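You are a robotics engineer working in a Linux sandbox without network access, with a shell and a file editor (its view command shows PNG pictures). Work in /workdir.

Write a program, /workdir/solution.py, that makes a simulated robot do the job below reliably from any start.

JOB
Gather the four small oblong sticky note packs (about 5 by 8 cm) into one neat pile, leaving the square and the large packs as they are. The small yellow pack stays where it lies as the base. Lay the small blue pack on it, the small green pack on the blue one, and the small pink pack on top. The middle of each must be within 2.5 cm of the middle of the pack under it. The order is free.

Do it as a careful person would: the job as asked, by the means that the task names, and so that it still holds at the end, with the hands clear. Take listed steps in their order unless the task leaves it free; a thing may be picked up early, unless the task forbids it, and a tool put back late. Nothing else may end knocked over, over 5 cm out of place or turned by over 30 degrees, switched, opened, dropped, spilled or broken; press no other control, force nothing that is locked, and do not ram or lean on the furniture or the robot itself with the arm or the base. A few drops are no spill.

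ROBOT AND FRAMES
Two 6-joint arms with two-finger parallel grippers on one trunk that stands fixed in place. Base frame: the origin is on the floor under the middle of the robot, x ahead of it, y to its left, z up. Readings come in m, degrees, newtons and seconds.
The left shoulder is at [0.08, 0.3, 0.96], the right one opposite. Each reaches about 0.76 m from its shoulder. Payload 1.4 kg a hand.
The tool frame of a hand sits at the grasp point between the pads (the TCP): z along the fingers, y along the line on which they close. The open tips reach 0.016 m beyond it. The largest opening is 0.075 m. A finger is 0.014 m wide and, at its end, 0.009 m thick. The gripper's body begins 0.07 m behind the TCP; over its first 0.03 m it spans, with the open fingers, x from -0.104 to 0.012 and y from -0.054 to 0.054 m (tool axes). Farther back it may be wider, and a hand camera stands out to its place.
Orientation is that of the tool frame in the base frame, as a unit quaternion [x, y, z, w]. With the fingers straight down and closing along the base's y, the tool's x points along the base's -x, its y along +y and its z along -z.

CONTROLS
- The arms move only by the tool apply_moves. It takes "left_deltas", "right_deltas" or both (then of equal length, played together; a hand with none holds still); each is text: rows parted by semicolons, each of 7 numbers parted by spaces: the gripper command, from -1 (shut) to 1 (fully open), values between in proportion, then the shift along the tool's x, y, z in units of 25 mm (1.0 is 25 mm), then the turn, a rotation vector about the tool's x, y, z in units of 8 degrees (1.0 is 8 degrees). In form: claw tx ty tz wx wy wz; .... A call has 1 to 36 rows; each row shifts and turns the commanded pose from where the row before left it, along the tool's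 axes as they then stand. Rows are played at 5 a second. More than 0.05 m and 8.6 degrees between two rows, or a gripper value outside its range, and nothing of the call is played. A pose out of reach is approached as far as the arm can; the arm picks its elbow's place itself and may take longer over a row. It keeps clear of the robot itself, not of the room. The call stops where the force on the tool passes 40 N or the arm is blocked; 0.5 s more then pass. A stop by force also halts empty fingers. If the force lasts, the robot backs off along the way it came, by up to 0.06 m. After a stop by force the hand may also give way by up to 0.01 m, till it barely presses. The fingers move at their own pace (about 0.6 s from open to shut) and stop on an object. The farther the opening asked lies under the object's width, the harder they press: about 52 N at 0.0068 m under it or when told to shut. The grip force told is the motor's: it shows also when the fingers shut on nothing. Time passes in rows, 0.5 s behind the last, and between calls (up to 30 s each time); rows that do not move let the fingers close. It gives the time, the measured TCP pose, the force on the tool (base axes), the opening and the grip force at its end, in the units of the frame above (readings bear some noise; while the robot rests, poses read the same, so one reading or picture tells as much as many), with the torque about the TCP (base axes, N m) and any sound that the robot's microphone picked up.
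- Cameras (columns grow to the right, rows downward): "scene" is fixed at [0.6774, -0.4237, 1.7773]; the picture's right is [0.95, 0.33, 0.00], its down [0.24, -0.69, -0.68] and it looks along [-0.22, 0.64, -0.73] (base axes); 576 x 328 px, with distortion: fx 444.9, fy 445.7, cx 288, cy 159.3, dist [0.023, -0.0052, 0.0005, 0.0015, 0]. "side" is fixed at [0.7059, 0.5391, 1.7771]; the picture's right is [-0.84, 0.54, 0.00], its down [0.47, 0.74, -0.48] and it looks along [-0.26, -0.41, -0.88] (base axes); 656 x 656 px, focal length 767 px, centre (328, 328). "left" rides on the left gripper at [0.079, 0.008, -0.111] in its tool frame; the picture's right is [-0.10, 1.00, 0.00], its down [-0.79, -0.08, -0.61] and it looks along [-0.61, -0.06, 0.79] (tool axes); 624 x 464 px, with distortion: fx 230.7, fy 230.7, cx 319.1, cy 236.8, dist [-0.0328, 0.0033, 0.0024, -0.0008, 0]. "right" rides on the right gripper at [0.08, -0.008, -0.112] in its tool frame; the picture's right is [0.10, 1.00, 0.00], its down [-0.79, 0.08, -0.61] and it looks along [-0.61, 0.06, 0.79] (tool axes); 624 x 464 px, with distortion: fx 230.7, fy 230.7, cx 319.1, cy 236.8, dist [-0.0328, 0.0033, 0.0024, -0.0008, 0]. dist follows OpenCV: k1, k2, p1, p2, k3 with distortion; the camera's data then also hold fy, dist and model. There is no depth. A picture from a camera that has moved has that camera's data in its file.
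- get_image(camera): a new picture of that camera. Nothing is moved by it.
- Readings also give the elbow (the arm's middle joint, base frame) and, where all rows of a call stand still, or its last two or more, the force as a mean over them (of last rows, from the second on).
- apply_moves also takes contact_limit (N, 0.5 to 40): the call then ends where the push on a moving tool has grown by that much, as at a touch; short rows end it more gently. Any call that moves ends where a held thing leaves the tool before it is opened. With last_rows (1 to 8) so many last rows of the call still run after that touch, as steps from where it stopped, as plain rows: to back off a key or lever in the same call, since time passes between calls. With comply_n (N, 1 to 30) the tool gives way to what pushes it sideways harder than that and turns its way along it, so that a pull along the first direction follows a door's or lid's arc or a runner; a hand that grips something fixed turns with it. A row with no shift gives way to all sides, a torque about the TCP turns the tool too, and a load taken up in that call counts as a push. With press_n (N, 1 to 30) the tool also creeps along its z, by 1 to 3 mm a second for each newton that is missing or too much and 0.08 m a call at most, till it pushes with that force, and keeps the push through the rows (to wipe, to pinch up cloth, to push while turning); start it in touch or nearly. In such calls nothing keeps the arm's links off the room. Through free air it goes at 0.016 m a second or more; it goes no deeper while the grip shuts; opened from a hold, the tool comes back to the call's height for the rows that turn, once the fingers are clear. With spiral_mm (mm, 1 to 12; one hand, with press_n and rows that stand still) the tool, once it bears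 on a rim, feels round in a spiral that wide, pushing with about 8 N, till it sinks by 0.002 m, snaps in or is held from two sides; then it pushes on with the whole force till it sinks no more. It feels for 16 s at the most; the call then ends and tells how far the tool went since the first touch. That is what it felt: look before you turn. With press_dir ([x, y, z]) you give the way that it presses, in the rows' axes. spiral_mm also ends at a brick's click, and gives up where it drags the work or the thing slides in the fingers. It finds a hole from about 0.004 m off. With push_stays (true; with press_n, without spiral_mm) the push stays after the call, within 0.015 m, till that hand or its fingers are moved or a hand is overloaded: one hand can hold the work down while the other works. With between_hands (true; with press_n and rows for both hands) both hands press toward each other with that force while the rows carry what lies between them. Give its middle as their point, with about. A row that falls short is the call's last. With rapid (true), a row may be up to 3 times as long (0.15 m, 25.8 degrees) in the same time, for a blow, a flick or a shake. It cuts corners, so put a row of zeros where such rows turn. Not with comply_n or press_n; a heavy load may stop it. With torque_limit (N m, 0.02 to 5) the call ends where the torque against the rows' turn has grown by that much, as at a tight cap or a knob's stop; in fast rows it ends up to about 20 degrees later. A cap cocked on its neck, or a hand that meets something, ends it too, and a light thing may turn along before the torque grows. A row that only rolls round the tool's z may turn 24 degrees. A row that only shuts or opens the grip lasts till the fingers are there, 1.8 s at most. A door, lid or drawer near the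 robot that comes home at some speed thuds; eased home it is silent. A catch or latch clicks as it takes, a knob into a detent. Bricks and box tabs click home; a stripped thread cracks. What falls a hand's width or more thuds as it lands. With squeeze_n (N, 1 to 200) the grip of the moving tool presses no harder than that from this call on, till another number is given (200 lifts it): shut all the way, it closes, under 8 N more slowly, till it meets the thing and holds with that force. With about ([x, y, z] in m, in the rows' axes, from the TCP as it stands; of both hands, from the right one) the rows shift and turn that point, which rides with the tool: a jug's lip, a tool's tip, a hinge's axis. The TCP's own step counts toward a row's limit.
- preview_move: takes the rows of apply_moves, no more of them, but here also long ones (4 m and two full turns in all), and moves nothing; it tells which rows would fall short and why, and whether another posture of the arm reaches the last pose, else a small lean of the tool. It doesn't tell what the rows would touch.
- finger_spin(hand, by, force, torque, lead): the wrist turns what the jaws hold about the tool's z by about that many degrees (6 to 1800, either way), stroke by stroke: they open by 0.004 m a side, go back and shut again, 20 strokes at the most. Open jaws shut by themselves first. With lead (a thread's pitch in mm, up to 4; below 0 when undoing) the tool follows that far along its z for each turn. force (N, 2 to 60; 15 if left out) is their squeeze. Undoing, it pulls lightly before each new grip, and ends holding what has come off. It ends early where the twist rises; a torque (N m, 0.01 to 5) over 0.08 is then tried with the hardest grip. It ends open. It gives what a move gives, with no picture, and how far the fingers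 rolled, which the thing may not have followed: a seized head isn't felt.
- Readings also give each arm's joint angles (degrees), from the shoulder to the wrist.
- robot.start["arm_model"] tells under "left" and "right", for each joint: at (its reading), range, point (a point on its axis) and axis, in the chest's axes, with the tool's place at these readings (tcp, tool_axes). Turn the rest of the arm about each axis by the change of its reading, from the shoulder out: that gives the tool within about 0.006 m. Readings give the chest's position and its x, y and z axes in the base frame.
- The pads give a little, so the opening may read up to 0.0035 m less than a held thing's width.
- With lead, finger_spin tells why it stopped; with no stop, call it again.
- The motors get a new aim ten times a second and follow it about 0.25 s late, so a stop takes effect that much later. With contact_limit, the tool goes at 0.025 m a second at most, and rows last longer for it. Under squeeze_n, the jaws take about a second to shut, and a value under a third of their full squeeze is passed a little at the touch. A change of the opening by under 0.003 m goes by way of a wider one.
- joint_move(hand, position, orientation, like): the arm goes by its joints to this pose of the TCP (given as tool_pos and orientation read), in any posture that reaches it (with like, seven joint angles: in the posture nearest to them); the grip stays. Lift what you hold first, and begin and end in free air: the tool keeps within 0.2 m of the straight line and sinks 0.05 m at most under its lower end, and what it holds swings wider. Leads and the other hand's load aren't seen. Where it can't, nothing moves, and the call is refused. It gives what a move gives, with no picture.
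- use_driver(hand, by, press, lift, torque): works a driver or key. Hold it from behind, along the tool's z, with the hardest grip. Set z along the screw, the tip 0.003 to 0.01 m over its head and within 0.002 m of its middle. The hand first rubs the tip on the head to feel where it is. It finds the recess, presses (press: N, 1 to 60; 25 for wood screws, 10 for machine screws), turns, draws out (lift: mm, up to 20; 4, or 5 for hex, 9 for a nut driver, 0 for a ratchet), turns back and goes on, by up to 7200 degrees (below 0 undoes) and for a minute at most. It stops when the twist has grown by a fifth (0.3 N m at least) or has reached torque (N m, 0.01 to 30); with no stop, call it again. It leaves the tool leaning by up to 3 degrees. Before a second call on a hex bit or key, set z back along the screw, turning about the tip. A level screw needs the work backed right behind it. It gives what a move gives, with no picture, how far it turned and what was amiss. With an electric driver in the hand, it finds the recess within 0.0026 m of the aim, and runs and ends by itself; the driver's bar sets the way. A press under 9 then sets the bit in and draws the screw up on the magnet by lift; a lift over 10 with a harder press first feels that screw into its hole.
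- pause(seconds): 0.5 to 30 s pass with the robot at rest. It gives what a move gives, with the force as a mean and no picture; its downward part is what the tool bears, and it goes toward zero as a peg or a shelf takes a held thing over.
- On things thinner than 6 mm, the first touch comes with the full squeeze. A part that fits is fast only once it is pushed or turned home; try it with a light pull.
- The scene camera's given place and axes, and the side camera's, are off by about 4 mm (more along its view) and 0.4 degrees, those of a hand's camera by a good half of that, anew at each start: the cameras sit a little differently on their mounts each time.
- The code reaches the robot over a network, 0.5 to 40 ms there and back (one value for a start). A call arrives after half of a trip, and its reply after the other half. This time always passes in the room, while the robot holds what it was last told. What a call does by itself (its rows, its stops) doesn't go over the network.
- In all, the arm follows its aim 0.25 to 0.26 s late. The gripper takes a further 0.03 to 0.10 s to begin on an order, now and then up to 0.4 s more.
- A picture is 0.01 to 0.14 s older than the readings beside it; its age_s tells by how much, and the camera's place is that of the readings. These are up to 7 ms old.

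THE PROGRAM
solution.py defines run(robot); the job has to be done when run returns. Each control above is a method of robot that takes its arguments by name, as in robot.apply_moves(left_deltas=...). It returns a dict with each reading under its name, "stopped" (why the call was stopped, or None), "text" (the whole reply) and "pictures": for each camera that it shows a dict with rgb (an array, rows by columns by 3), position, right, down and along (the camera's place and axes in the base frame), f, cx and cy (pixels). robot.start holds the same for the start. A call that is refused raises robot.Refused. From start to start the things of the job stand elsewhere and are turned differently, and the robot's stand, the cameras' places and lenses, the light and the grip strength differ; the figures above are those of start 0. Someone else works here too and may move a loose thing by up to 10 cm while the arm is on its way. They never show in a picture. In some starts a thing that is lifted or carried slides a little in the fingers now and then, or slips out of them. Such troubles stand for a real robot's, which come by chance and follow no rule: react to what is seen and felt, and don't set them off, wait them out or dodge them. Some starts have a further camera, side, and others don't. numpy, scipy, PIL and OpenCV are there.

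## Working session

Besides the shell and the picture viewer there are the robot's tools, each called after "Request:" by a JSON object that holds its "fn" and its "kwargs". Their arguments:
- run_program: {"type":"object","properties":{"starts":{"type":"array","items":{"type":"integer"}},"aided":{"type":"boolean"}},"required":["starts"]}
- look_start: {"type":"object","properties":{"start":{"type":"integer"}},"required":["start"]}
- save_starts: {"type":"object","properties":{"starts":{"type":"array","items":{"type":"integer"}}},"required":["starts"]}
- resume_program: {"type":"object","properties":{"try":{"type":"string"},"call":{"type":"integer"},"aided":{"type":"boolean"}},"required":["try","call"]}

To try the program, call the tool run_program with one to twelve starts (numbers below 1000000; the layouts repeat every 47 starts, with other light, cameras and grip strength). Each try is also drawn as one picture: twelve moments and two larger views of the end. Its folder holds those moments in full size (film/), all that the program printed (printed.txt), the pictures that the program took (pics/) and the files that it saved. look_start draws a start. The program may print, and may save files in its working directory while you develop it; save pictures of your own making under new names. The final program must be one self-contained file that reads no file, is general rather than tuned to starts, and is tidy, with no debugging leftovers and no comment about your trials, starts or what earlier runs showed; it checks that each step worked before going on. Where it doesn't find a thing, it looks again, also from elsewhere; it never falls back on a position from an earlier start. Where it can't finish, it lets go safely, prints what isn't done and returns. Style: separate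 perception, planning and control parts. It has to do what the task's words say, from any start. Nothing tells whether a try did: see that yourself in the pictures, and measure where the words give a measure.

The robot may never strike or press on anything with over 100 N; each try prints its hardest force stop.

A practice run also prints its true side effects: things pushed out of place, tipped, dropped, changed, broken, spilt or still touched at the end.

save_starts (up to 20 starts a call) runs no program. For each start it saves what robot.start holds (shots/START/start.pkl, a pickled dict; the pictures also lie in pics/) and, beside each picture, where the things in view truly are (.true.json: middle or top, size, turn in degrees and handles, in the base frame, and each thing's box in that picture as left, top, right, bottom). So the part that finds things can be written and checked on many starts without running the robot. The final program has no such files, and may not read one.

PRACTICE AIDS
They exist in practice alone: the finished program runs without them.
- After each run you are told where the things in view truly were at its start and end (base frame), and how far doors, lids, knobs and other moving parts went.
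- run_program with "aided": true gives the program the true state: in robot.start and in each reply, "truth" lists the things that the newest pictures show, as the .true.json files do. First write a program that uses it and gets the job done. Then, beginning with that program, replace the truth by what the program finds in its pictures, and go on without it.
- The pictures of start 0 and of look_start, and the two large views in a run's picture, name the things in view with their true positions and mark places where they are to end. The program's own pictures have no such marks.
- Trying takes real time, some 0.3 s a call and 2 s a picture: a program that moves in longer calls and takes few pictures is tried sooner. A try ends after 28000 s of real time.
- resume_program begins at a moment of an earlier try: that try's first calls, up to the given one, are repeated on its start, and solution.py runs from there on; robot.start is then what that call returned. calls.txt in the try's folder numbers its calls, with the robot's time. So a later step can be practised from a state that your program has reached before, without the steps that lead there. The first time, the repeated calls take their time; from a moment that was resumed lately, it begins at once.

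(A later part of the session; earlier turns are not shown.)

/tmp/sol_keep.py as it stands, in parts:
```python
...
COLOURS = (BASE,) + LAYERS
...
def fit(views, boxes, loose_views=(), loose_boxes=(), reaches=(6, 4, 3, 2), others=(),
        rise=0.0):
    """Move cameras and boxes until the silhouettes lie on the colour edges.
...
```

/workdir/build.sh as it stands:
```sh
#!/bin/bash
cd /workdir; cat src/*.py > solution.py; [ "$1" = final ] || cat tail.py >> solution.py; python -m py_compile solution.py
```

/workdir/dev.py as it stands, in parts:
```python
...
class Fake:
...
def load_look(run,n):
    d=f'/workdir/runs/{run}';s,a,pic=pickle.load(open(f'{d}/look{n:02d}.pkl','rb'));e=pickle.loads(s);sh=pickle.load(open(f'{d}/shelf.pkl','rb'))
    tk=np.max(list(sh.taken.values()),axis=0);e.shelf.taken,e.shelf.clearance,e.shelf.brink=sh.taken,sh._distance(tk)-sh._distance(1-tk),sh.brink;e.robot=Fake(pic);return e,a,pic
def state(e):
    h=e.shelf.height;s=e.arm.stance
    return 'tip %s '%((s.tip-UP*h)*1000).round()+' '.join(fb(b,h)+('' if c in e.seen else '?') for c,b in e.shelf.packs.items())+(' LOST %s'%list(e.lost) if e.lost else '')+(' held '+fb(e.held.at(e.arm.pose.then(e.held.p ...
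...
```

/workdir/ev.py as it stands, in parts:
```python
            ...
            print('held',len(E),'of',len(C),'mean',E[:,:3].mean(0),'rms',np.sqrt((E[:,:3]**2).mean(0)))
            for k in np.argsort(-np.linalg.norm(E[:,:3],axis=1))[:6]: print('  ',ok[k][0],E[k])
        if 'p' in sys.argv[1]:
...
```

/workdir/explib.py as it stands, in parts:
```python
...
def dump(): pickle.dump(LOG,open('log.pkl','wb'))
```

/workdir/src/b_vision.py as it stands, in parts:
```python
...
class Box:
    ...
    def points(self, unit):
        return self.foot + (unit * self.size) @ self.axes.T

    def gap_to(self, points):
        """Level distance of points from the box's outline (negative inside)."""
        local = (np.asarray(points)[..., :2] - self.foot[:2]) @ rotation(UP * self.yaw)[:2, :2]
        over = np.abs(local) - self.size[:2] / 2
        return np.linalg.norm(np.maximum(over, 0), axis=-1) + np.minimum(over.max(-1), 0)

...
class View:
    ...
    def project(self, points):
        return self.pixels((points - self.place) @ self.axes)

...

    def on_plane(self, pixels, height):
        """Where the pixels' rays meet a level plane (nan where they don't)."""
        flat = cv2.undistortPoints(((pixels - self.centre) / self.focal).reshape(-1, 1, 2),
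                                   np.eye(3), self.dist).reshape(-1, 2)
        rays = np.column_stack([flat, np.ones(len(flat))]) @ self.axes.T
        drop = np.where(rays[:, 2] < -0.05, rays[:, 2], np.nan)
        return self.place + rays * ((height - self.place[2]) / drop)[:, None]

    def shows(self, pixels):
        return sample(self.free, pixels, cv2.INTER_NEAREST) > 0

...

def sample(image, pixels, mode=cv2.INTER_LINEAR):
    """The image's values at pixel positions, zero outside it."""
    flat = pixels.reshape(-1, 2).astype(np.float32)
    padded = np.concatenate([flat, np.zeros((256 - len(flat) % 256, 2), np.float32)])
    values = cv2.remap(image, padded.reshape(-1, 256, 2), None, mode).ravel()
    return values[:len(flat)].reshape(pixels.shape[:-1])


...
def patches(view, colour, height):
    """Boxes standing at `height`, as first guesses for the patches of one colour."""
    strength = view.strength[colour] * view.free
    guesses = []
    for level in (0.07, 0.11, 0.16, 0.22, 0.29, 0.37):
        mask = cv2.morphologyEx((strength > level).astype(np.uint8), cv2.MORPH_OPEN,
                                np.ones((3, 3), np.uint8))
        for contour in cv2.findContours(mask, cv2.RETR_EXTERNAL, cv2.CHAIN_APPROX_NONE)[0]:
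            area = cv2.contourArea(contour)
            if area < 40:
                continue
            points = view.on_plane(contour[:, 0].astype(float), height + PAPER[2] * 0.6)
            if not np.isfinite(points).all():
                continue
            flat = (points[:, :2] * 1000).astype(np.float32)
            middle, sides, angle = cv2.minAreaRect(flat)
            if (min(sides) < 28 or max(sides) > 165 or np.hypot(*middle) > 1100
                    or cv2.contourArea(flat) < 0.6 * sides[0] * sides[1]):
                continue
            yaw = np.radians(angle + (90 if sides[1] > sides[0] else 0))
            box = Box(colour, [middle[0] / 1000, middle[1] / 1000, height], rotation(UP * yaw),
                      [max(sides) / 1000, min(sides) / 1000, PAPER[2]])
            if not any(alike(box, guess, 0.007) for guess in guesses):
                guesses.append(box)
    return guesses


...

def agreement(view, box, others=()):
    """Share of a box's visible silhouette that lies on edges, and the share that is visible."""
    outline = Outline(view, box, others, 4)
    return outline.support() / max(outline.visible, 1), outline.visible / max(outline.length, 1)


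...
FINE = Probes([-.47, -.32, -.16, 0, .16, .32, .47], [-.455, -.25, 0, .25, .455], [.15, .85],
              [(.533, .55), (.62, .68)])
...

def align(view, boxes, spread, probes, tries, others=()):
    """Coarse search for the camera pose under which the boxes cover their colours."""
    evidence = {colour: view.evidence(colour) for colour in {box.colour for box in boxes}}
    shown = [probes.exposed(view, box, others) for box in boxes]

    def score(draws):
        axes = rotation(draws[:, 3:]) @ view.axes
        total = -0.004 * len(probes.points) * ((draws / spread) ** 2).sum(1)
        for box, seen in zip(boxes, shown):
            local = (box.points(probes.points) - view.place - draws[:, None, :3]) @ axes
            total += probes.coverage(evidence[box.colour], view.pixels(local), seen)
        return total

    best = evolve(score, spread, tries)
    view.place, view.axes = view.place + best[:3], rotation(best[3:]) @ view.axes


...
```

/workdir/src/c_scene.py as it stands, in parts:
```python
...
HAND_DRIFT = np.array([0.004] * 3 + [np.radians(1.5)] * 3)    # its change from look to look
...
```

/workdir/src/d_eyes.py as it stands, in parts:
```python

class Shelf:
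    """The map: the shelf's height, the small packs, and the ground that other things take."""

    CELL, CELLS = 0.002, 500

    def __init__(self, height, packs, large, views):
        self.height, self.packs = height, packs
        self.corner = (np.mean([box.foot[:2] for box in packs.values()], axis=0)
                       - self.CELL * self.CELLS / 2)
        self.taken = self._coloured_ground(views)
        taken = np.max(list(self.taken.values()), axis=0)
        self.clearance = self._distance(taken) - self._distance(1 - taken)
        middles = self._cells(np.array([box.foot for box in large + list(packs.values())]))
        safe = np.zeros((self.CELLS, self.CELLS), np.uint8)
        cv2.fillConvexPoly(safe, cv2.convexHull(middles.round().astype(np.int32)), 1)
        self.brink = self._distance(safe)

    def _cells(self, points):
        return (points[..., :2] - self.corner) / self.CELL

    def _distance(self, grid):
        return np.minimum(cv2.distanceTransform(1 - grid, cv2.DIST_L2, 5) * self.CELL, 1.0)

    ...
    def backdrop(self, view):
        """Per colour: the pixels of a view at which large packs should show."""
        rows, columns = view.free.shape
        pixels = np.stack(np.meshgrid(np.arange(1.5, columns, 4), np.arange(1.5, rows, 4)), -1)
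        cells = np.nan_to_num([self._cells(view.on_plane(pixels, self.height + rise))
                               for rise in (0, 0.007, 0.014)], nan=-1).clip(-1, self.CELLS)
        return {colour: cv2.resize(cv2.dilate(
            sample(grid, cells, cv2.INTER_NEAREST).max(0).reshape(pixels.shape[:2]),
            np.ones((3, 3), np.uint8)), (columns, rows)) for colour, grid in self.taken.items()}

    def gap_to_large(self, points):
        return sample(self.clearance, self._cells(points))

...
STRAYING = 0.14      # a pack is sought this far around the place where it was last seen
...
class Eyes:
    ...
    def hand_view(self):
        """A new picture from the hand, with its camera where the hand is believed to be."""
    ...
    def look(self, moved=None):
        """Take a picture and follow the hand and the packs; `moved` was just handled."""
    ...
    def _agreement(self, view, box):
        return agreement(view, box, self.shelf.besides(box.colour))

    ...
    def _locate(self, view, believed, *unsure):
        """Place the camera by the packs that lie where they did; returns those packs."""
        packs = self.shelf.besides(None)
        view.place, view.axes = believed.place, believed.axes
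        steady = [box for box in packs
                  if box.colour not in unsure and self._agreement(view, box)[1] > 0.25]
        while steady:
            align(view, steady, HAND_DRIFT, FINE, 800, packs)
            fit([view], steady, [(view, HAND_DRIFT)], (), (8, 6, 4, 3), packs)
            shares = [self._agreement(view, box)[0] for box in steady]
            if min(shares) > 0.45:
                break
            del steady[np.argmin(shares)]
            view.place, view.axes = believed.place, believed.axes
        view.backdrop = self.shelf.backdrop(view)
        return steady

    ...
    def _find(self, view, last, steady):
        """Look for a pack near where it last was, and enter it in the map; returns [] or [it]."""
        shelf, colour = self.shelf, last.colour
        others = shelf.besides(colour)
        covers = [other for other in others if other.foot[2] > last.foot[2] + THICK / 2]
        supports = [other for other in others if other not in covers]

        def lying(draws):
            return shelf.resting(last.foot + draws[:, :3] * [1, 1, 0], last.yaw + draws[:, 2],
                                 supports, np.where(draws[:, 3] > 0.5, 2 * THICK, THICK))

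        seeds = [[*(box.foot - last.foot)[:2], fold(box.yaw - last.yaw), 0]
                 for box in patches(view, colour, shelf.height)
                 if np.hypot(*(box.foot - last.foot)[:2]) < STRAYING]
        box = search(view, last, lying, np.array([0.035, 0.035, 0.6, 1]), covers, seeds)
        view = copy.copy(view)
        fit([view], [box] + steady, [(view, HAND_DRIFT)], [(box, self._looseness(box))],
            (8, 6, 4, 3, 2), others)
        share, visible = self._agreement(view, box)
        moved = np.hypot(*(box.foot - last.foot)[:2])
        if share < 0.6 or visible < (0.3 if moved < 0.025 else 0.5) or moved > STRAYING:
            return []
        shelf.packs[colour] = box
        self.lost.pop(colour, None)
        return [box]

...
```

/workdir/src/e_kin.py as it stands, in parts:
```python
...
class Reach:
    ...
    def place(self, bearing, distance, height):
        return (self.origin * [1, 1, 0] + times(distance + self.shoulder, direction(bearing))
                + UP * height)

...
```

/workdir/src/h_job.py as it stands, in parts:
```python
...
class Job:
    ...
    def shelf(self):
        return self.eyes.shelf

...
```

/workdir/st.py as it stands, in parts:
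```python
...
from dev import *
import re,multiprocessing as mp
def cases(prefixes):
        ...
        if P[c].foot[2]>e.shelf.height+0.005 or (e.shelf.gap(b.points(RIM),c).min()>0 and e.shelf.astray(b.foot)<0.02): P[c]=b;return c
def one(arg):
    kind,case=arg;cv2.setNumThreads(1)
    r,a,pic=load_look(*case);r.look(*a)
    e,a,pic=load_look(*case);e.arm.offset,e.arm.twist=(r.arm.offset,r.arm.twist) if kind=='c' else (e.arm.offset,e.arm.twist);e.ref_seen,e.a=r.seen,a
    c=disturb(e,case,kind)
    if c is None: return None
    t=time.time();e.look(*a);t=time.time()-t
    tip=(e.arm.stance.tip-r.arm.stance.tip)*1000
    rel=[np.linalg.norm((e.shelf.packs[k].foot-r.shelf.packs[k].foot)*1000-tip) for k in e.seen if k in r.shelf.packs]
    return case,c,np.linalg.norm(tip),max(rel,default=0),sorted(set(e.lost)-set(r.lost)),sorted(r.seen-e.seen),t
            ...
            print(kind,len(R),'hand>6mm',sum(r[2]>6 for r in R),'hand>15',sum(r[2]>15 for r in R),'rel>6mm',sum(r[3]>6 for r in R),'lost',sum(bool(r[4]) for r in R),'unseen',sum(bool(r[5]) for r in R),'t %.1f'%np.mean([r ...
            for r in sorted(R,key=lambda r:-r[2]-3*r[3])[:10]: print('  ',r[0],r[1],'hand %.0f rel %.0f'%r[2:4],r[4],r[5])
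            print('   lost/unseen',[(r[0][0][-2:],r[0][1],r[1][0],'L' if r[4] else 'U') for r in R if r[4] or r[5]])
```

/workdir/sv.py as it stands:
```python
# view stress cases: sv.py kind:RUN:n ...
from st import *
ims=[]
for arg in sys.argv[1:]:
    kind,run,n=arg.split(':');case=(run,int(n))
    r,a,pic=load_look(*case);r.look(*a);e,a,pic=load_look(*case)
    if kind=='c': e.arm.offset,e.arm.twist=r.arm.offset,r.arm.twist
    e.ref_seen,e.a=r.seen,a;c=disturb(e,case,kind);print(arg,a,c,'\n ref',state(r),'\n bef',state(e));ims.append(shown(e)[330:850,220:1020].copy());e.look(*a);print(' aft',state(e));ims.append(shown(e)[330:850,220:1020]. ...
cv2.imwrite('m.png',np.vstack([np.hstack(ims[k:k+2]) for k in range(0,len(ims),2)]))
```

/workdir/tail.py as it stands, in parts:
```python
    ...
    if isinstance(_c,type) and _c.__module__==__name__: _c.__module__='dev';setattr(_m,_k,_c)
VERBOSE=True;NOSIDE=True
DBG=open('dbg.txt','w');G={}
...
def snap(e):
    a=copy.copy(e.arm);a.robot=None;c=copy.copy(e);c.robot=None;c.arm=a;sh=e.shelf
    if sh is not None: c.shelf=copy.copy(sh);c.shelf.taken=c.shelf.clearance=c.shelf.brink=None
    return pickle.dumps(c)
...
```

View /workdir/m.png

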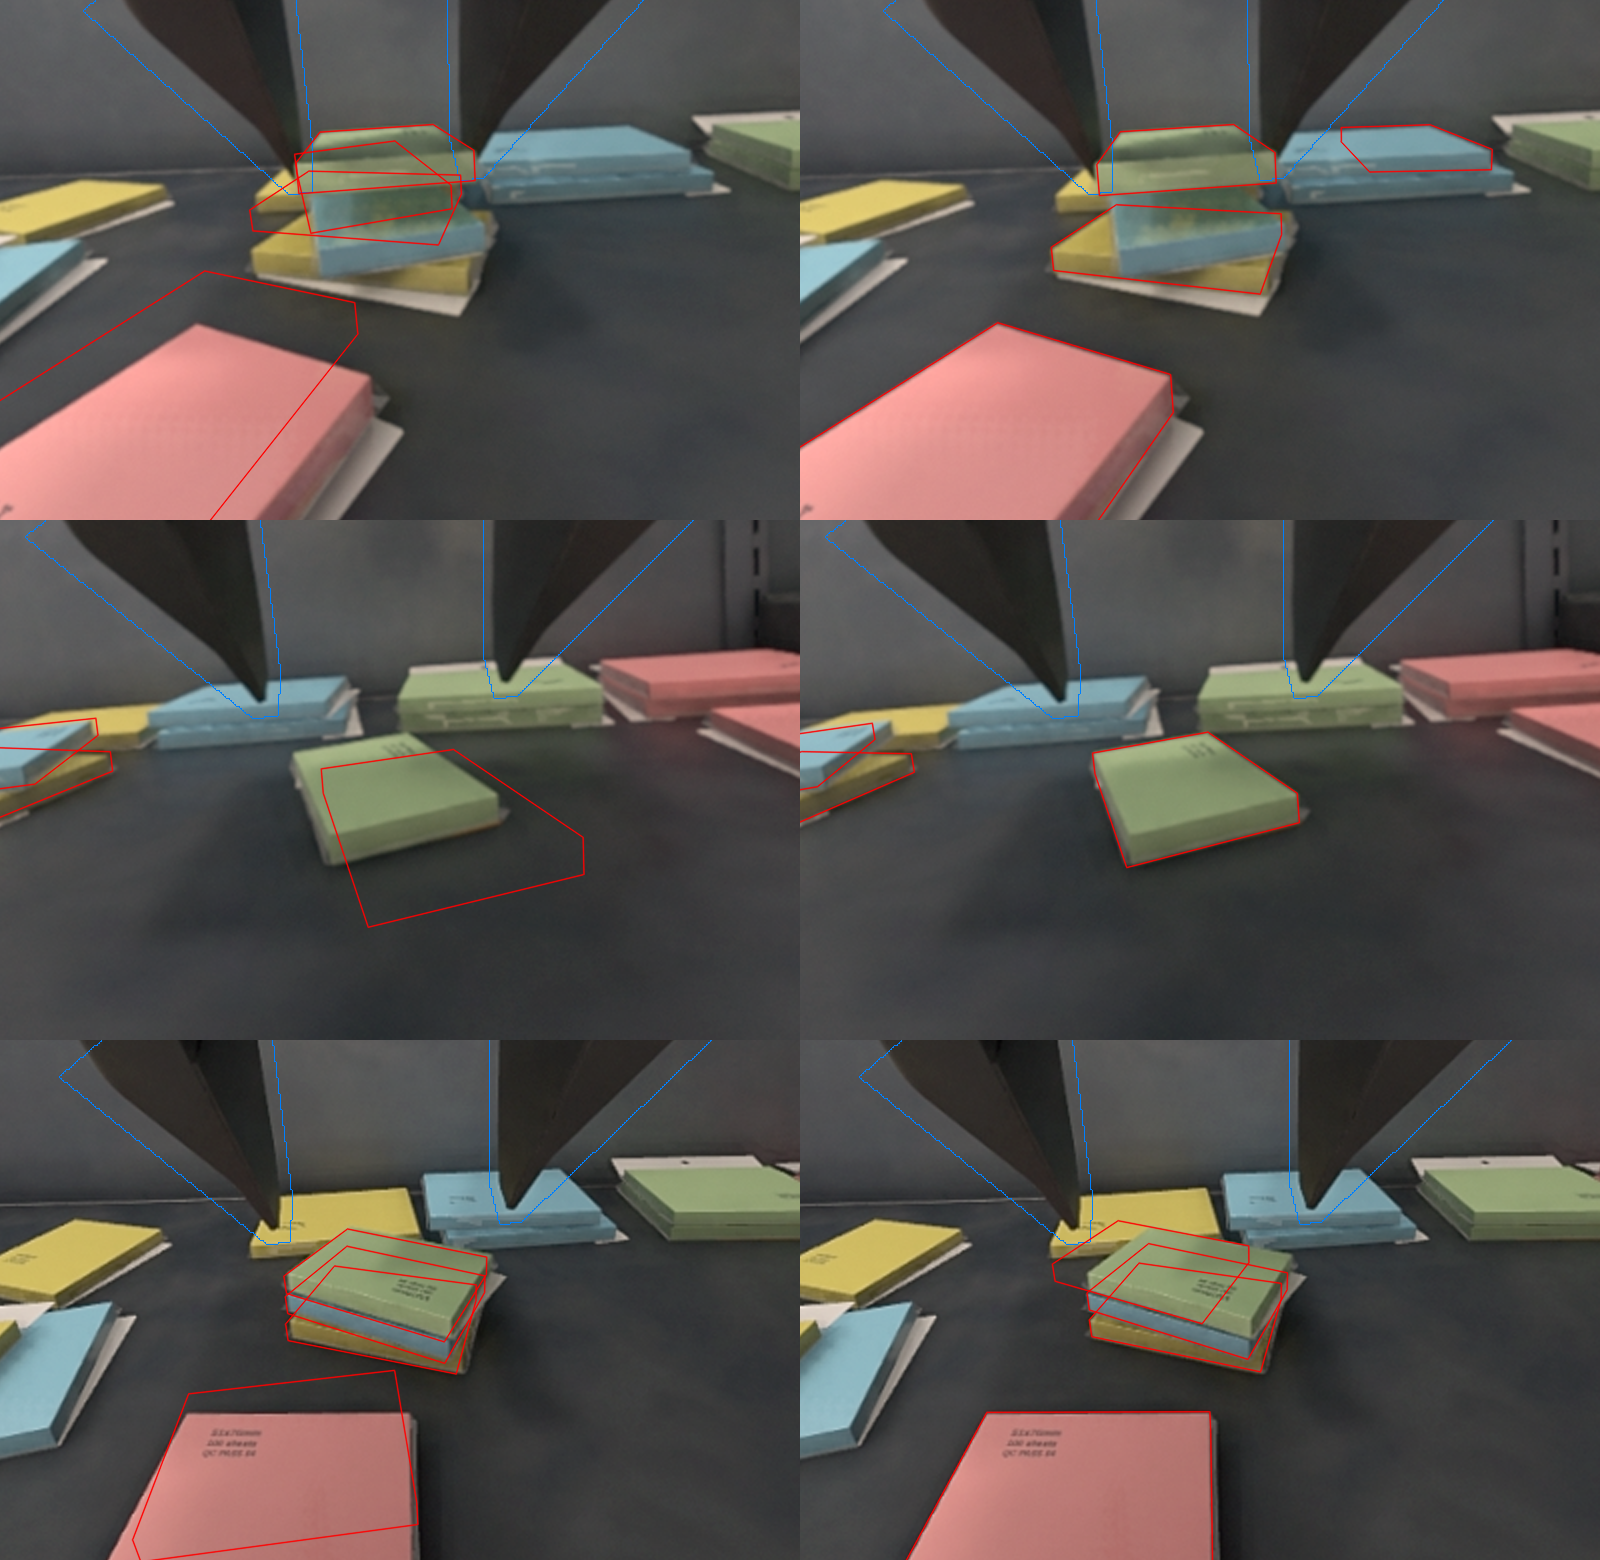

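```bash
cd /workdir && cp -r src old/src5 && python - <<'E'
p='src/b_vision.py';s=open(p).read()
a=s.index('    def on_plane(self, pixels, height):');b=s.index('    def shows(self, pixels):')
s=s[:a]+'''    def rays(self, pixels):
        """The pixels' lines of sight, in the camera's axes."""
        flat = cv2.undistortPoints(((pixels - self.centre) / self.focal).reshape(-1, 1, 2),
                                   np.eye(3), self.dist).reshape(-1, 2)
        return np.column_stack([flat, np.ones(len(flat))])

    def on_plane(self, pixels, height):
        return landing(self.place, self.rays(pixels) @ self.axes.T, height)

    def grid(self, step):
        """Evenly spread pixel positions, in rows and columns."""
        rows, columns = (np.arange((step - 1) / 2, size, step) for size in self.free.shape)
        return np.stack(np.meshgrid(columns, rows), -1)

'''+s[b:]
s=s.replace('''def sample(image, pixels, mode=cv2.INTER_LINEAR):''','''def landing(origin, rays, height):
    """Where rays meet a level plane; far away for those that don't."""
    return origin + rays * (height - origin[..., 2:]) / np.minimum(rays[..., 2:], -0.001)


def sample(image, pixels, mode=cv2.INTER_LINEAR):''')
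s=s.replace('''            if not np.isfinite(points).all():
                continue
''','')
s=s.replace('''def align(view, boxes, spread, probes, tries, others=()):
    """Coarse search for the camera pose under which the boxes cover their colours."""''','''def align(view, boxes, spread, probes, tries, others=(), penalty=None):
    """Coarse search for the camera pose under which the boxes cover their colours."""''')
s=s.replace('''        for box, seen in zip(boxes, shown):
            local =''','''        if penalty:
            total -= penalty(view.place + draws[:, :3], axes)
        for box, seen in zip(boxes, shown):
            local =''')
s=s.replace("\n\n\n\ndef agreement","\n\n\ndef agreement")
open(p,'w').write(s)

p='src/c_scene.py';s=open(p).read()
s=s.replace('''        taken = np.max(list(self.taken.values()), axis=0)
''','''        self.nearness = {colour: np.clip(1 - self._distance(grid) / self.BLUR, 0, 1)
                         for colour, grid in self.taken.items()}
        taken = np.max(list(self.taken.values()), axis=0)
''')
s=s.replace("    CELL, CELLS = 0.002, 500\n","    CELL, CELLS = 0.002, 500\n    BLUR = 0.02          # a pack accounts for its colour less and less up to this distance\n")
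a=s.index('        rows, columns = view.free.shape');b=s.index('    def gap_to_large')
s=s[:a]+'''        pixels = view.grid(4)
        cells = np.clip([self._cells(view.on_plane(pixels, self.height + rise))
                         for rise in (0, 0.007, 0.014)], -1, self.CELLS)
        return {colour: cv2.resize(cv2.dilate(
            sample(grid, cells, cv2.INTER_NEAREST).max(0).reshape(pixels.shape[:2]),
            np.ones((3, 3), np.uint8)), view.free.shape[::-1]) for colour, grid in self.taken.items()}

    def unexplained(self, view):
        """A function of camera places and axes: how much of the view's colour is on no pack."""
        pixels = view.grid(4).reshape(-1, 2)
        distance = np.linalg.norm(view.on_plane(pixels, self.height) - view.place, axis=1)
        area = (np.minimum(distance, 0.25) * 4 / view.focal[0]) ** 2 * (distance < 0.45)
        rays = {}
        for colour in COLOURS:
            summed = np.cumsum(area * view.shows(pixels) * (sample(view.tint[colour], pixels) > 0.1))
            chosen = np.searchsorted(summed, np.arange(0.5e-4, summed[-1], 1e-4))
            if len(chosen):
                rays[colour] = view.rays(pixels[chosen])

        def amount(places, axes):
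            total = 0
            for colour, local in rays.items():
                sights = places[:, None], local @ axes.transpose(0, 2, 1)
                near = [sample(self.nearness[colour], self._cells(landing(*sights, self.height + rise))
                               .clip(-1, self.CELLS)) for rise in (0.005, 0.015)]
                if box := self.packs.get(colour):
                    gap = box.gap_to(landing(*sights, box.top - 0.003))
                    near.append(np.clip(1 - gap / self.BLUR, 0, 1))
                total += WEIGHT * (1 - np.max(near, axis=0)).sum(1)
            return total

        return amount

'''+s[b:]
s=s.replace("class Shelf:","import os\nWEIGHT=float(os.environ.get('W',1));SPR=float(os.environ.get('S',1));TR=int(os.environ.get('T',800))\nclass Shelf:")
open(p,'w').write(s)

p='src/d_eyes.py';s=open(p).read()
s=s.replace('''        while steady:
            align(view, steady, HAND_DRIFT, FINE, 800, packs)''','''        unexplained = self.shelf.unexplained(view)
        while steady:
            align(view, steady, HAND_DRIFT * SPR, FINE, TR, packs, unexplained)''')
s=s.replace('''        if share < 0.6 or visible < (0.3 if moved < 0.025 else 0.5) or moved > STRAYING:
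            return []
''','''        own = 1 - sample(view.backdrop[colour], view.project(box.points(FINE.inner))).mean()
        if share < 0.6 or min(visible, own) < (0.3 if moved < 0.025 else 0.5) or moved > STRAYING:
            return []
''')
open(p,'w').write(s)
p='dev.py';s=open(p).read()
s=s.replace(";e.robot=Fake(pic)",";e.shelf.nearness={c:np.clip(1-sh._distance(g)/sh.BLUR,0,1) for c,g in sh.taken.items()};e.robot=Fake(pic)")
open(p,'w').write(s)
p='tail.py';s=open(p).read()
s=s.replace("c.shelf.taken=c.shelf.clearance=","c.shelf.nearness=c.shelf.taken=c.shelf.clearance=")
open(p,'w').write(s)
E
cat > q.py <<'E'
from dev import *
for run,n in (('024_start16',3),('024_start36',13),('024_start25',8),('024_start18',3),('023_start11',6)):
    e,a,pic=load_look(run,n);t=time.time();e.look(*a);print(run,n,state(e),'%.1f'%(time.time()-t))
    v=e.hand_view();f=e.shelf.unexplained(v);D=np.r_[np.zeros((1,3)),np.eye(3),-np.eye(3)]
    print('   ',f(v.place+D*0.007,np.tile(v.axes,(7,1,1))),f(v.place+D*0.02,np.tile(v.axes,(7,1,1))),f(v.place[None]+5,v.axes[None]))
E
python q.py
```

```text
024_start16 3 tip [621. 388.  48.] y[638 403 0 y-76 l0] g[583 151 0 y33 l0] p[528 412 0 y1 l0] held b[622 385 45 y-32 l6] 2.2Traceback (most recent call last):
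  File "<stdin>", line 45, in <module>
ValueError: substring not found
Traceback (most recent call last):
  File "/workdir/q.py", line 4, in <module>
    v=e.hand_view();f=e.shelf.unexplained(v);D=np.r_[np.zeros((1,3)),np.eye(3),-np.eye(3)]
                      ^^^^^^^^^^^^^^^^^^^
AttributeError: 'Shelf' object has no attribute 'unexplained'
```

```bash
cd /workdir && grep -n '^class \|^def ' src/c_scene.py src/d_eyes.py | cut -c1-60; python - <<'E'
p='src/d_eyes.py';s=open(p).read()
s=s.replace('''        taken = np.max(list(self.taken.values()), axis=0)
''','''        self.nearness = {colour: np.clip(1 - self._distance(grid) / self.BLUR, 0, 1)
                         for colour, grid in self.taken.items()}
        taken = np.max(list(self.taken.values()), axis=0)
''')
s=s.replace("    CELL, CELLS = 0.002, 500\n","    CELL, CELLS = 0.002, 500\n    BLUR = 0.02          # a pack accounts for its colour less and less up to this distance\n")
a=s.index('        rows, columns = view.free.shape');b=s.index('    def gap_to_large')
s=s[:a]+'''        pixels = view.grid(4)
        cells = np.clip([self._cells(view.on_plane(pixels, self.height + rise))
                         for rise in (0, 0.007, 0.014)], -1, self.CELLS)
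        return {colour: cv2.resize(cv2.dilate(
            sample(grid, cells, cv2.INTER_NEAREST).max(0).reshape(pixels.shape[:2]),
            np.ones((3, 3), np.uint8)), view.free.shape[::-1]) for colour, grid in self.taken.items()}

    def unexplained(self, view):
        """A function of camera places and axes: how much of the view's colour is on no pack."""
        pixels = view.grid(4).reshape(-1, 2)
        distance = np.linalg.norm(view.on_plane(pixels, self.height) - view.place, axis=1)
        area = (np.minimum(distance, 0.25) * 4 / view.focal[0]) ** 2 * (distance < 0.45)
        rays = {}
        for colour in COLOURS:
            summed = np.cumsum(area * view.shows(pixels) * (sample(view.tint[colour], pixels) > 0.1))
            chosen = np.searchsorted(summed, np.arange(0.5e-4, summed[-1], 1e-4))
            if len(chosen):
                rays[colour] = view.rays(pixels[chosen])

        def amount(places, axes):
            total = 0
            for colour, local in rays.items():
                sights = places[:, None], local @ axes.transpose(0, 2, 1)
                near = [sample(self.nearness[colour], self._cells(landing(*sights, self.height + rise))
                               .clip(-1, self.CELLS)) for rise in (0.005, 0.015)]
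                if box := self.packs.get(colour):
                    gap = box.gap_to(landing(*sights, box.top - 0.003))
                    near.append(np.clip(1 - gap / self.BLUR, 0, 1))
                total += WEIGHT * (1 - np.max(near, axis=0)).sum(1)
            return total

        return amount

'''+s[b:]
s=s.replace("class Shelf:","import os\nWEIGHT=float(os.environ.get('W',1));SPR=float(os.environ.get('S',1));TR=int(os.environ.get('T',800))\nclass Shelf:")
s=s.replace('''        while steady:
            align(view, steady, HAND_DRIFT, FINE, 800, packs)''','''        unexplained = self.shelf.unexplained(view)
        while steady:
            align(view, steady, HAND_DRIFT * SPR, FINE, TR, packs, unexplained)''')
s=s.replace('''        if share < 0.6 or visible < (0.3 if moved < 0.025 else 0.5) or moved > STRAYING:
            return []
''','''        own = 1 - sample(view.backdrop[colour], view.project(box.points(FINE.inner))).mean()
        if share < 0.6 or min(visible, own) < (0.3 if moved < 0.025 else 0.5) or moved > STRAYING:
            return []
''')
open(p,'w').write(s)
p='dev.py';s=open(p).read()
s=s.replace(";e.robot=Fake(pic)",";e.shelf.nearness={c:np.clip(1-sh._distance(g)/sh.BLUR,0,1) for c,g in sh.taken.items()};e.robot=Fake(pic)")
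open(p,'w').write(s)
p='tail.py';s=open(p).read()
s=s.replace("c.shelf.taken=c.shelf.clearance=","c.shelf.nearness=c.shelf.taken=c.shelf.clearance=")
open(p,'w').write(s)
E
python q.py
```

```text
src/c_scene.py:16:def on_fingers(shape, pose, gap):
src/c_scene.py:21:def mount_error(shots):
src/c_scene.py:49:def candidates(view, height, colours=COLOU
src/c_scene.py:61:def smallness(box, scale=1.0, spread=0.005
src/c_scene.py:66:def shelf_height(views, guess):
src/c_scene.py:79:def overlap(first, second):
src/c_scene.py:86:def lying_on(box, others):
src/c_scene.py:91:def sort_out(views, height):
src/d_eyes.py:3:class Shelf:
src/d_eyes.py:98:class Eyes:
024_start16 3 tip [615. 382.  46.] y[629 399 0 y-75 l0] g[582 150 0 y33 l0] p[518 408 0 y3 l0]? held b[616 380 43 y-31 l6] 2.7
    [27.  27.  33.  24.8 32.4 28.1 43.9] [27.  39.3 64.5 78.6 50.2 54.9 92. ] [262.]
024_start36 13 tip [657. 164.  39.] y[691 336 0 y78 l0] p[581 354 0 y-18 l0]? b[693 331 10 y20 l0] g[672 170 0 y22 l0] 1.1
    [12.6 11.  15.  21.3 17.8 15.8 52. ] [ 12.6  15.8  33.9  85.4  37.4  34.  150.6] [233.]
024_start25 8 tip [538. 353.  69.] y[582 359 0 y73 l0] p[493 388 0 y-90 l0] b[582 359 10 y65 l0] g[582 358 20 y64 l0] 3.4
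    [ 4.6  5.9 10.2  9.4 16.2 10.3 21. ] [  4.6  25.4  36.9  68.   63.1  56.2 118.2] [380.]
024_start18 3 tip [582. 386.  47.] y[591 376 0 y-65 l0] g[497 50 0 y-65 l0] p[502 392 0 y-89 l0] held b[583 389 45 y-43 l3] 1.0
    [21.6 21.8 28.8 20.2 28.  21.5 34.1] [21.6 31.7 54.8 56.6 55.4 37.  74. ] [231.]
023_start11 6 tip [531.  80.  58.] y[599 342 -0 y-82 l0]? g[518 85 -0 y-90 l0] p[498 345 -0 y90 l0]? b[601 351 10 y-26 l0]? 0.6
    [ 4.1  5.2  6.2 12.5  6.4  5.5  9. ] [ 4.1 14.1 21.  66.5 19.4 16.7 62.2] [257.]
```

```bash
cd /workdir && python - <<'E'
p='st.py';s=open(p).read()
s=s.replace("    r,a,pic=load_look(*case);r.look(*a)\n    e,a,pic=load_look(*case);e.arm","    r=ref(case)\n    e,a,pic=load_look(*case);e.arm")
s=s.replace("def one(arg):",'''def ref(case):
    f='/workdir/refs/%s_%d.pkl'%case
    if not os.path.exists(f):
        r,a,pic=load_look(*case);r.look(*a);r.robot=None;r.shelf.nearness=r.shelf.taken=r.shelf.clearance=r.shelf.brink=None;pickle.dump(r,open(f,'wb'))
    return pickle.load(open(f,'rb'))
def one(arg):''').replace("import re,","import os,re,").replace("[:10]: print","[:6]: print")
open(p,'w').write(s)
E
mkdir -p refs; export OMP_NUM_THREADS=1; time W=1 S=1 python st.py cm 024; W=0.5 S=1.5 python st.py cm 024
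```

```text
c 92 hand>6mm 3 hand>15 1 rel>6mm 2 lost 0 unseen 1 t 1.9
   ('024_start16', 5) cam hand 8 rel 9 [] []
   ('024_start36', 21) cam hand 7 rel 8 [] []
   ('024_start36', 11) cam hand 17 rel 4 [] []
   ('024_start19', 7) cam hand 4 rel 6 [] []
   ('024_start36', 9) cam hand 3 rel 4 [] []
   ('024_start39', 14) cam hand 2 rel 3 [] []
   lost/unseen [('23', 4, 'c', 'U')]
m 83 hand>6mm 8 hand>15 2 rel>6mm 5 lost 4 unseen 12 t 2.9
   ('024_start16', 5) yellow hand 7 rel 12 [] []
   ('024_start25', 8) pink hand 21 rel 7 [] []
   ('024_start16', 7) yellow hand 9 rel 8 [] ['pink']
   ('024_start36', 17) pink hand 8 rel 7 [] []
   ('024_start24', 5) green hand 6 rel 7 [] []
   ('024_start24', 7) blue hand 17 rel 2 [] ['yellow']
   lost/unseen [('15', 3, 'y', 'U'), ('16', 7, 'y', 'U'), ('16', 11, 'b', 'U'), ('16', 13, 'p', 'L'), ('19', 13, 'p', 'U'), ('20', 8, 'p', 'U'), ('20', 10, 'p', 'U'), ('24', 7, 'b', 'U'), ('24', 13, 'p', 'U'), ('26', 13, 'g', 'L'), ('36', 15, 'b', 'L'), ('39', 14, 'g', 'L')]
c 92 hand>6mm 3 hand>15 1 rel>6mm 2 lost 0 unseen 1 t 1.8
   ('024_start16', 5) cam hand 7 rel 8 [] []
   ('024_start36', 21) cam hand 7 rel 8 [] []
   ('024_start36', 11) cam hand 17 rel 4 [] []
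   ('024_start39', 14) cam hand 2 rel 3 [] []
   ('024_start16', 3) cam hand 2 rel 3 [] []
   ('024_start36', 5) cam hand 2 rel 2 [] []
   lost/unseen [('23', 4, 'c', 'U')]
m 83 hand>6mm 7 hand>15 2 rel>6mm 5 lost 4 unseen 11 t 2.6
   ('024_start25', 8) pink hand 21 rel 7 [] []
   ('024_start16', 5) yellow hand 6 rel 12 [] []
   ('024_start16', 7) yellow hand 9 rel 9 [] ['pink']
   ('024_start24', 5) green hand 7 rel 7 [] []
   ('024_start36', 17) pink hand 8 rel 7 [] []
   ('024_start24', 7) blue hand 17 rel 2 [] ['yellow']
   lost/unseen [('15', 3, 'y', 'U'), ('16', 7, 'y', 'U'), ('16', 11, 'b', 'U'), ('16', 13, 'p', 'L'), ('20', 8, 'p', 'U'), ('20', 10, 'p', 'U'), ('24', 7, 'b', 'U'), ('24', 13, 'p', 'U'), ('26', 13, 'g', 'L'), ('36', 15, 'b', 'L'), ('39', 14, 'g', 'L')]
real	5m11.955s
user	9m41.534s
sys	0m10.697s
```

```bash
cd /workdir && python - <<'E'
p='src/d_eyes.py';s=open(p).read()
a=s.index('        unexplained = self.shelf.unexplained(view)');b=s.index('        view.backdrop = self.shelf.backdrop(view)\n        return steady')
s=s[:a]+'''        unexplained = self.shelf.unexplained(view)
        while True:
            align(view, steady, HAND_DRIFT * 1.3, FINE, 800, packs, unexplained)
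            fit([view], steady, [(view, HAND_DRIFT)], (), (8, 6, 4, 3), packs)
            shares = [self._agreement(view, box)[0] for box in steady]
            if min(shares, default=1) > 0.45:
                break
            del steady[np.argmin(shares)]
            view.place, view.axes = believed.place, believed.axes
'''+s[b:]
s=s.replace("import os\nWEIGHT=float(os.environ.get('W',1));SPR=float(os.environ.get('S',1));TR=int(os.environ.get('T',800))\n","").replace("total += WEIGHT * (1","total += 0.7 * (1")
open(p,'w').write(s)
E
python sv.py m:024_start25:8 c:024_start36:11 m:024_start24:7
```

```text
m:024_start25:8 ('green',) pink 
 ref tip [538. 353.  69.] y[582 359 0 y73 l0] p[493 388 0 y-90 l0] b[582 359 10 y65 l0] g[582 358 20 y64 l0] 
 bef tip [538. 351.  72.] y[582 359 0 y73 l0] p[509 388 0 y-82 l0] b[581 358 10 y64 l0] g[581 358 20 y63 l0]?
 aft tip [558. 360.  70.] y[602 371 0 y80 l0] p[509 388 0 y-82 l0] b[601 371 10 y72 l0] g[601 370 20 y72 l0]
c:024_start36:11 ('green',) cam 
 ref tip [631. 127.  57.] y[690 331 0 y79 l0]? p[581 354 0 y-18 l0]? b[693 330 10 y20 l0]? g[667 166 0 y22 l0] 
 bef tip [617. 118.  67.] y[690 331 0 y79 l0]? p[581 354 0 y-18 l0]? b[693 330 10 y20 l0]? g[663 174 0 y6 l0]
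 aft tip [618. 126.  58.] y[690 331 0 y79 l0]? p[581 354 0 y-18 l0]? b[693 330 10 y20 l0]? g[656 165 0 y21 l0]
m:024_start24:7 () blue 
 ref tip [687. 346.  55.] y[697 345 -0 y-81 l0] p[586 344 -0 y26 l0]? b[707 350 10 y7 l0] held g[698 348 55 y6 l4] 
 bef tip [691. 347.  55.] y[697 346 -0 y-81 l0] p[586 344 -0 y26 l0] b[724 358 10 y14 l0] held g[699 348 53 y6 l3]
 aft tip [703. 352.  56.] y[697 346 -0 y-81 l0]? p[586 344 -0 y26 l0]? b[724 358 10 y13 l0] held g[715 355 56 y12 l4]
```

View /workdir/m.png

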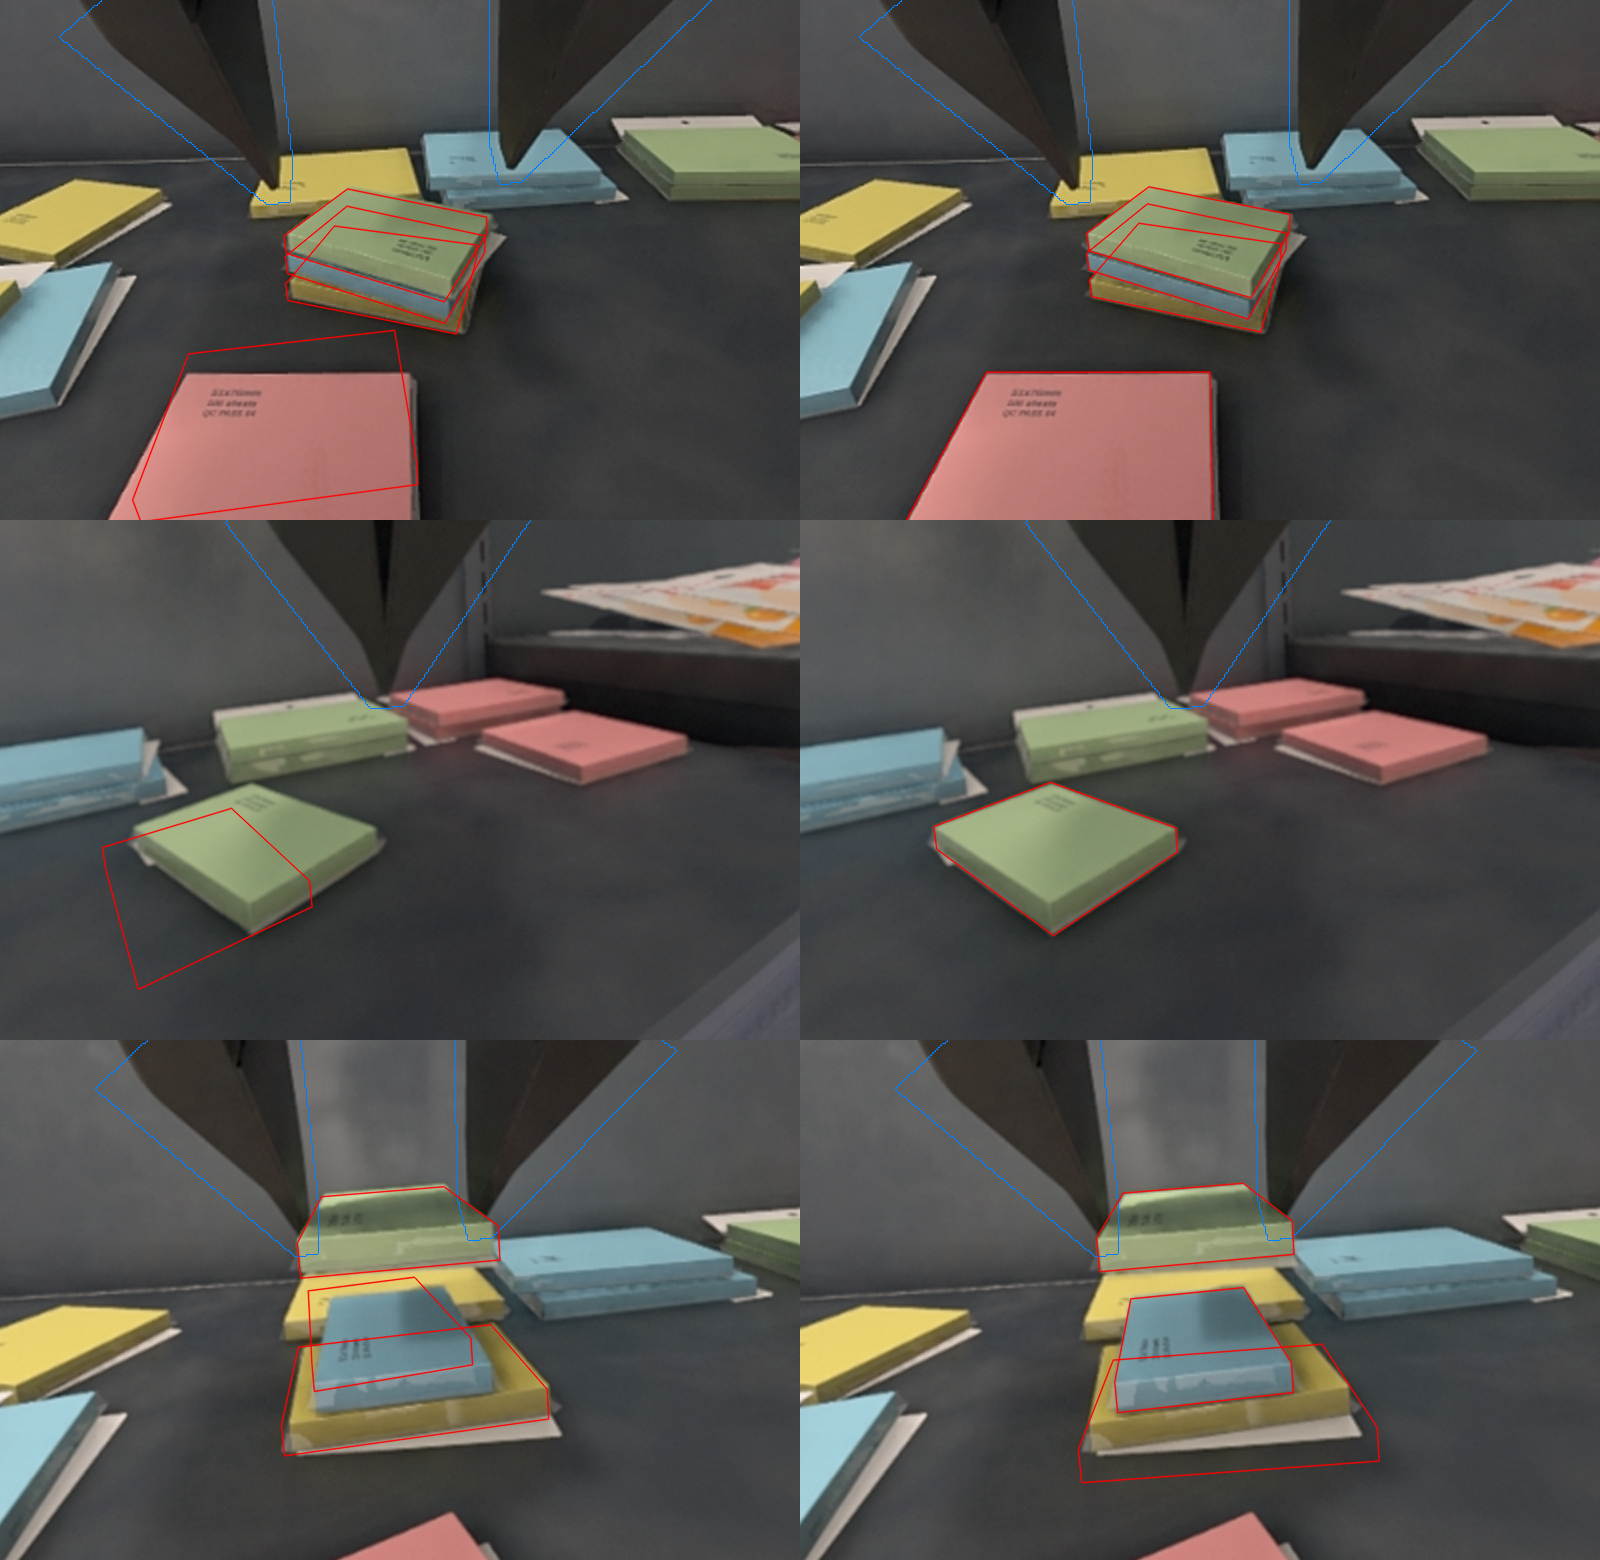

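```bash
cd /workdir && sed -i 's/NOSIDE=True/NOSIDE=False/' tail.py && ./build.sh && OMP_NUM_THREADS=1 python ev.py hp 023 024
```

```text
held 68 of 68 mean [-1.1 -0.   0.1] rms [2.2 1.6 1.4]
   ('024_start24', 3) [-7.9 -0.2  6.7  1. ]
   ('023_start13', 3) [-5.5 -7.2  4.6  2. ]
   ('024_start16', 5) [-6.3 -4.5 -2.7  3. ]
   ('024_start16', 6) [ 6.1 -3.  -2.5  3. ]
   ('024_start18', 3) [-2.   4.6  3.4  3. ]
   ('024_start23', 3) [-2.2  3.7  1.9  3. ]
pile 1 91 mean [-0.2 -0. ] rms [0.8 0.7]
pile 2 65 mean [-0.4 -0.2] rms [0.9 0.9]
pile 3 40 mean [-0.1  0.1] rms [0.8 0.9]
   ('024_start24', 8) [-4.2  0.1  0.   2. ]
   ('023_start12', 4) [2.6 1.6 0.  1. ]
   ('023_start11', 13) [ 1.5  2.6 -1.   3. ]
   ('024_start16', 18) [1.  2.6 0.  2. ]
   ('024_start16', 17) [1.1 2.5 0.  2. ]
   ('023_start11', 12) [ 1.5  2.3 -1.   3. ]
   ('023_start11', 13) [-1.6 -1.8  0.   2. ]
   ('023_start12', 12) [-2.  -1.3  0.   2. ]
```

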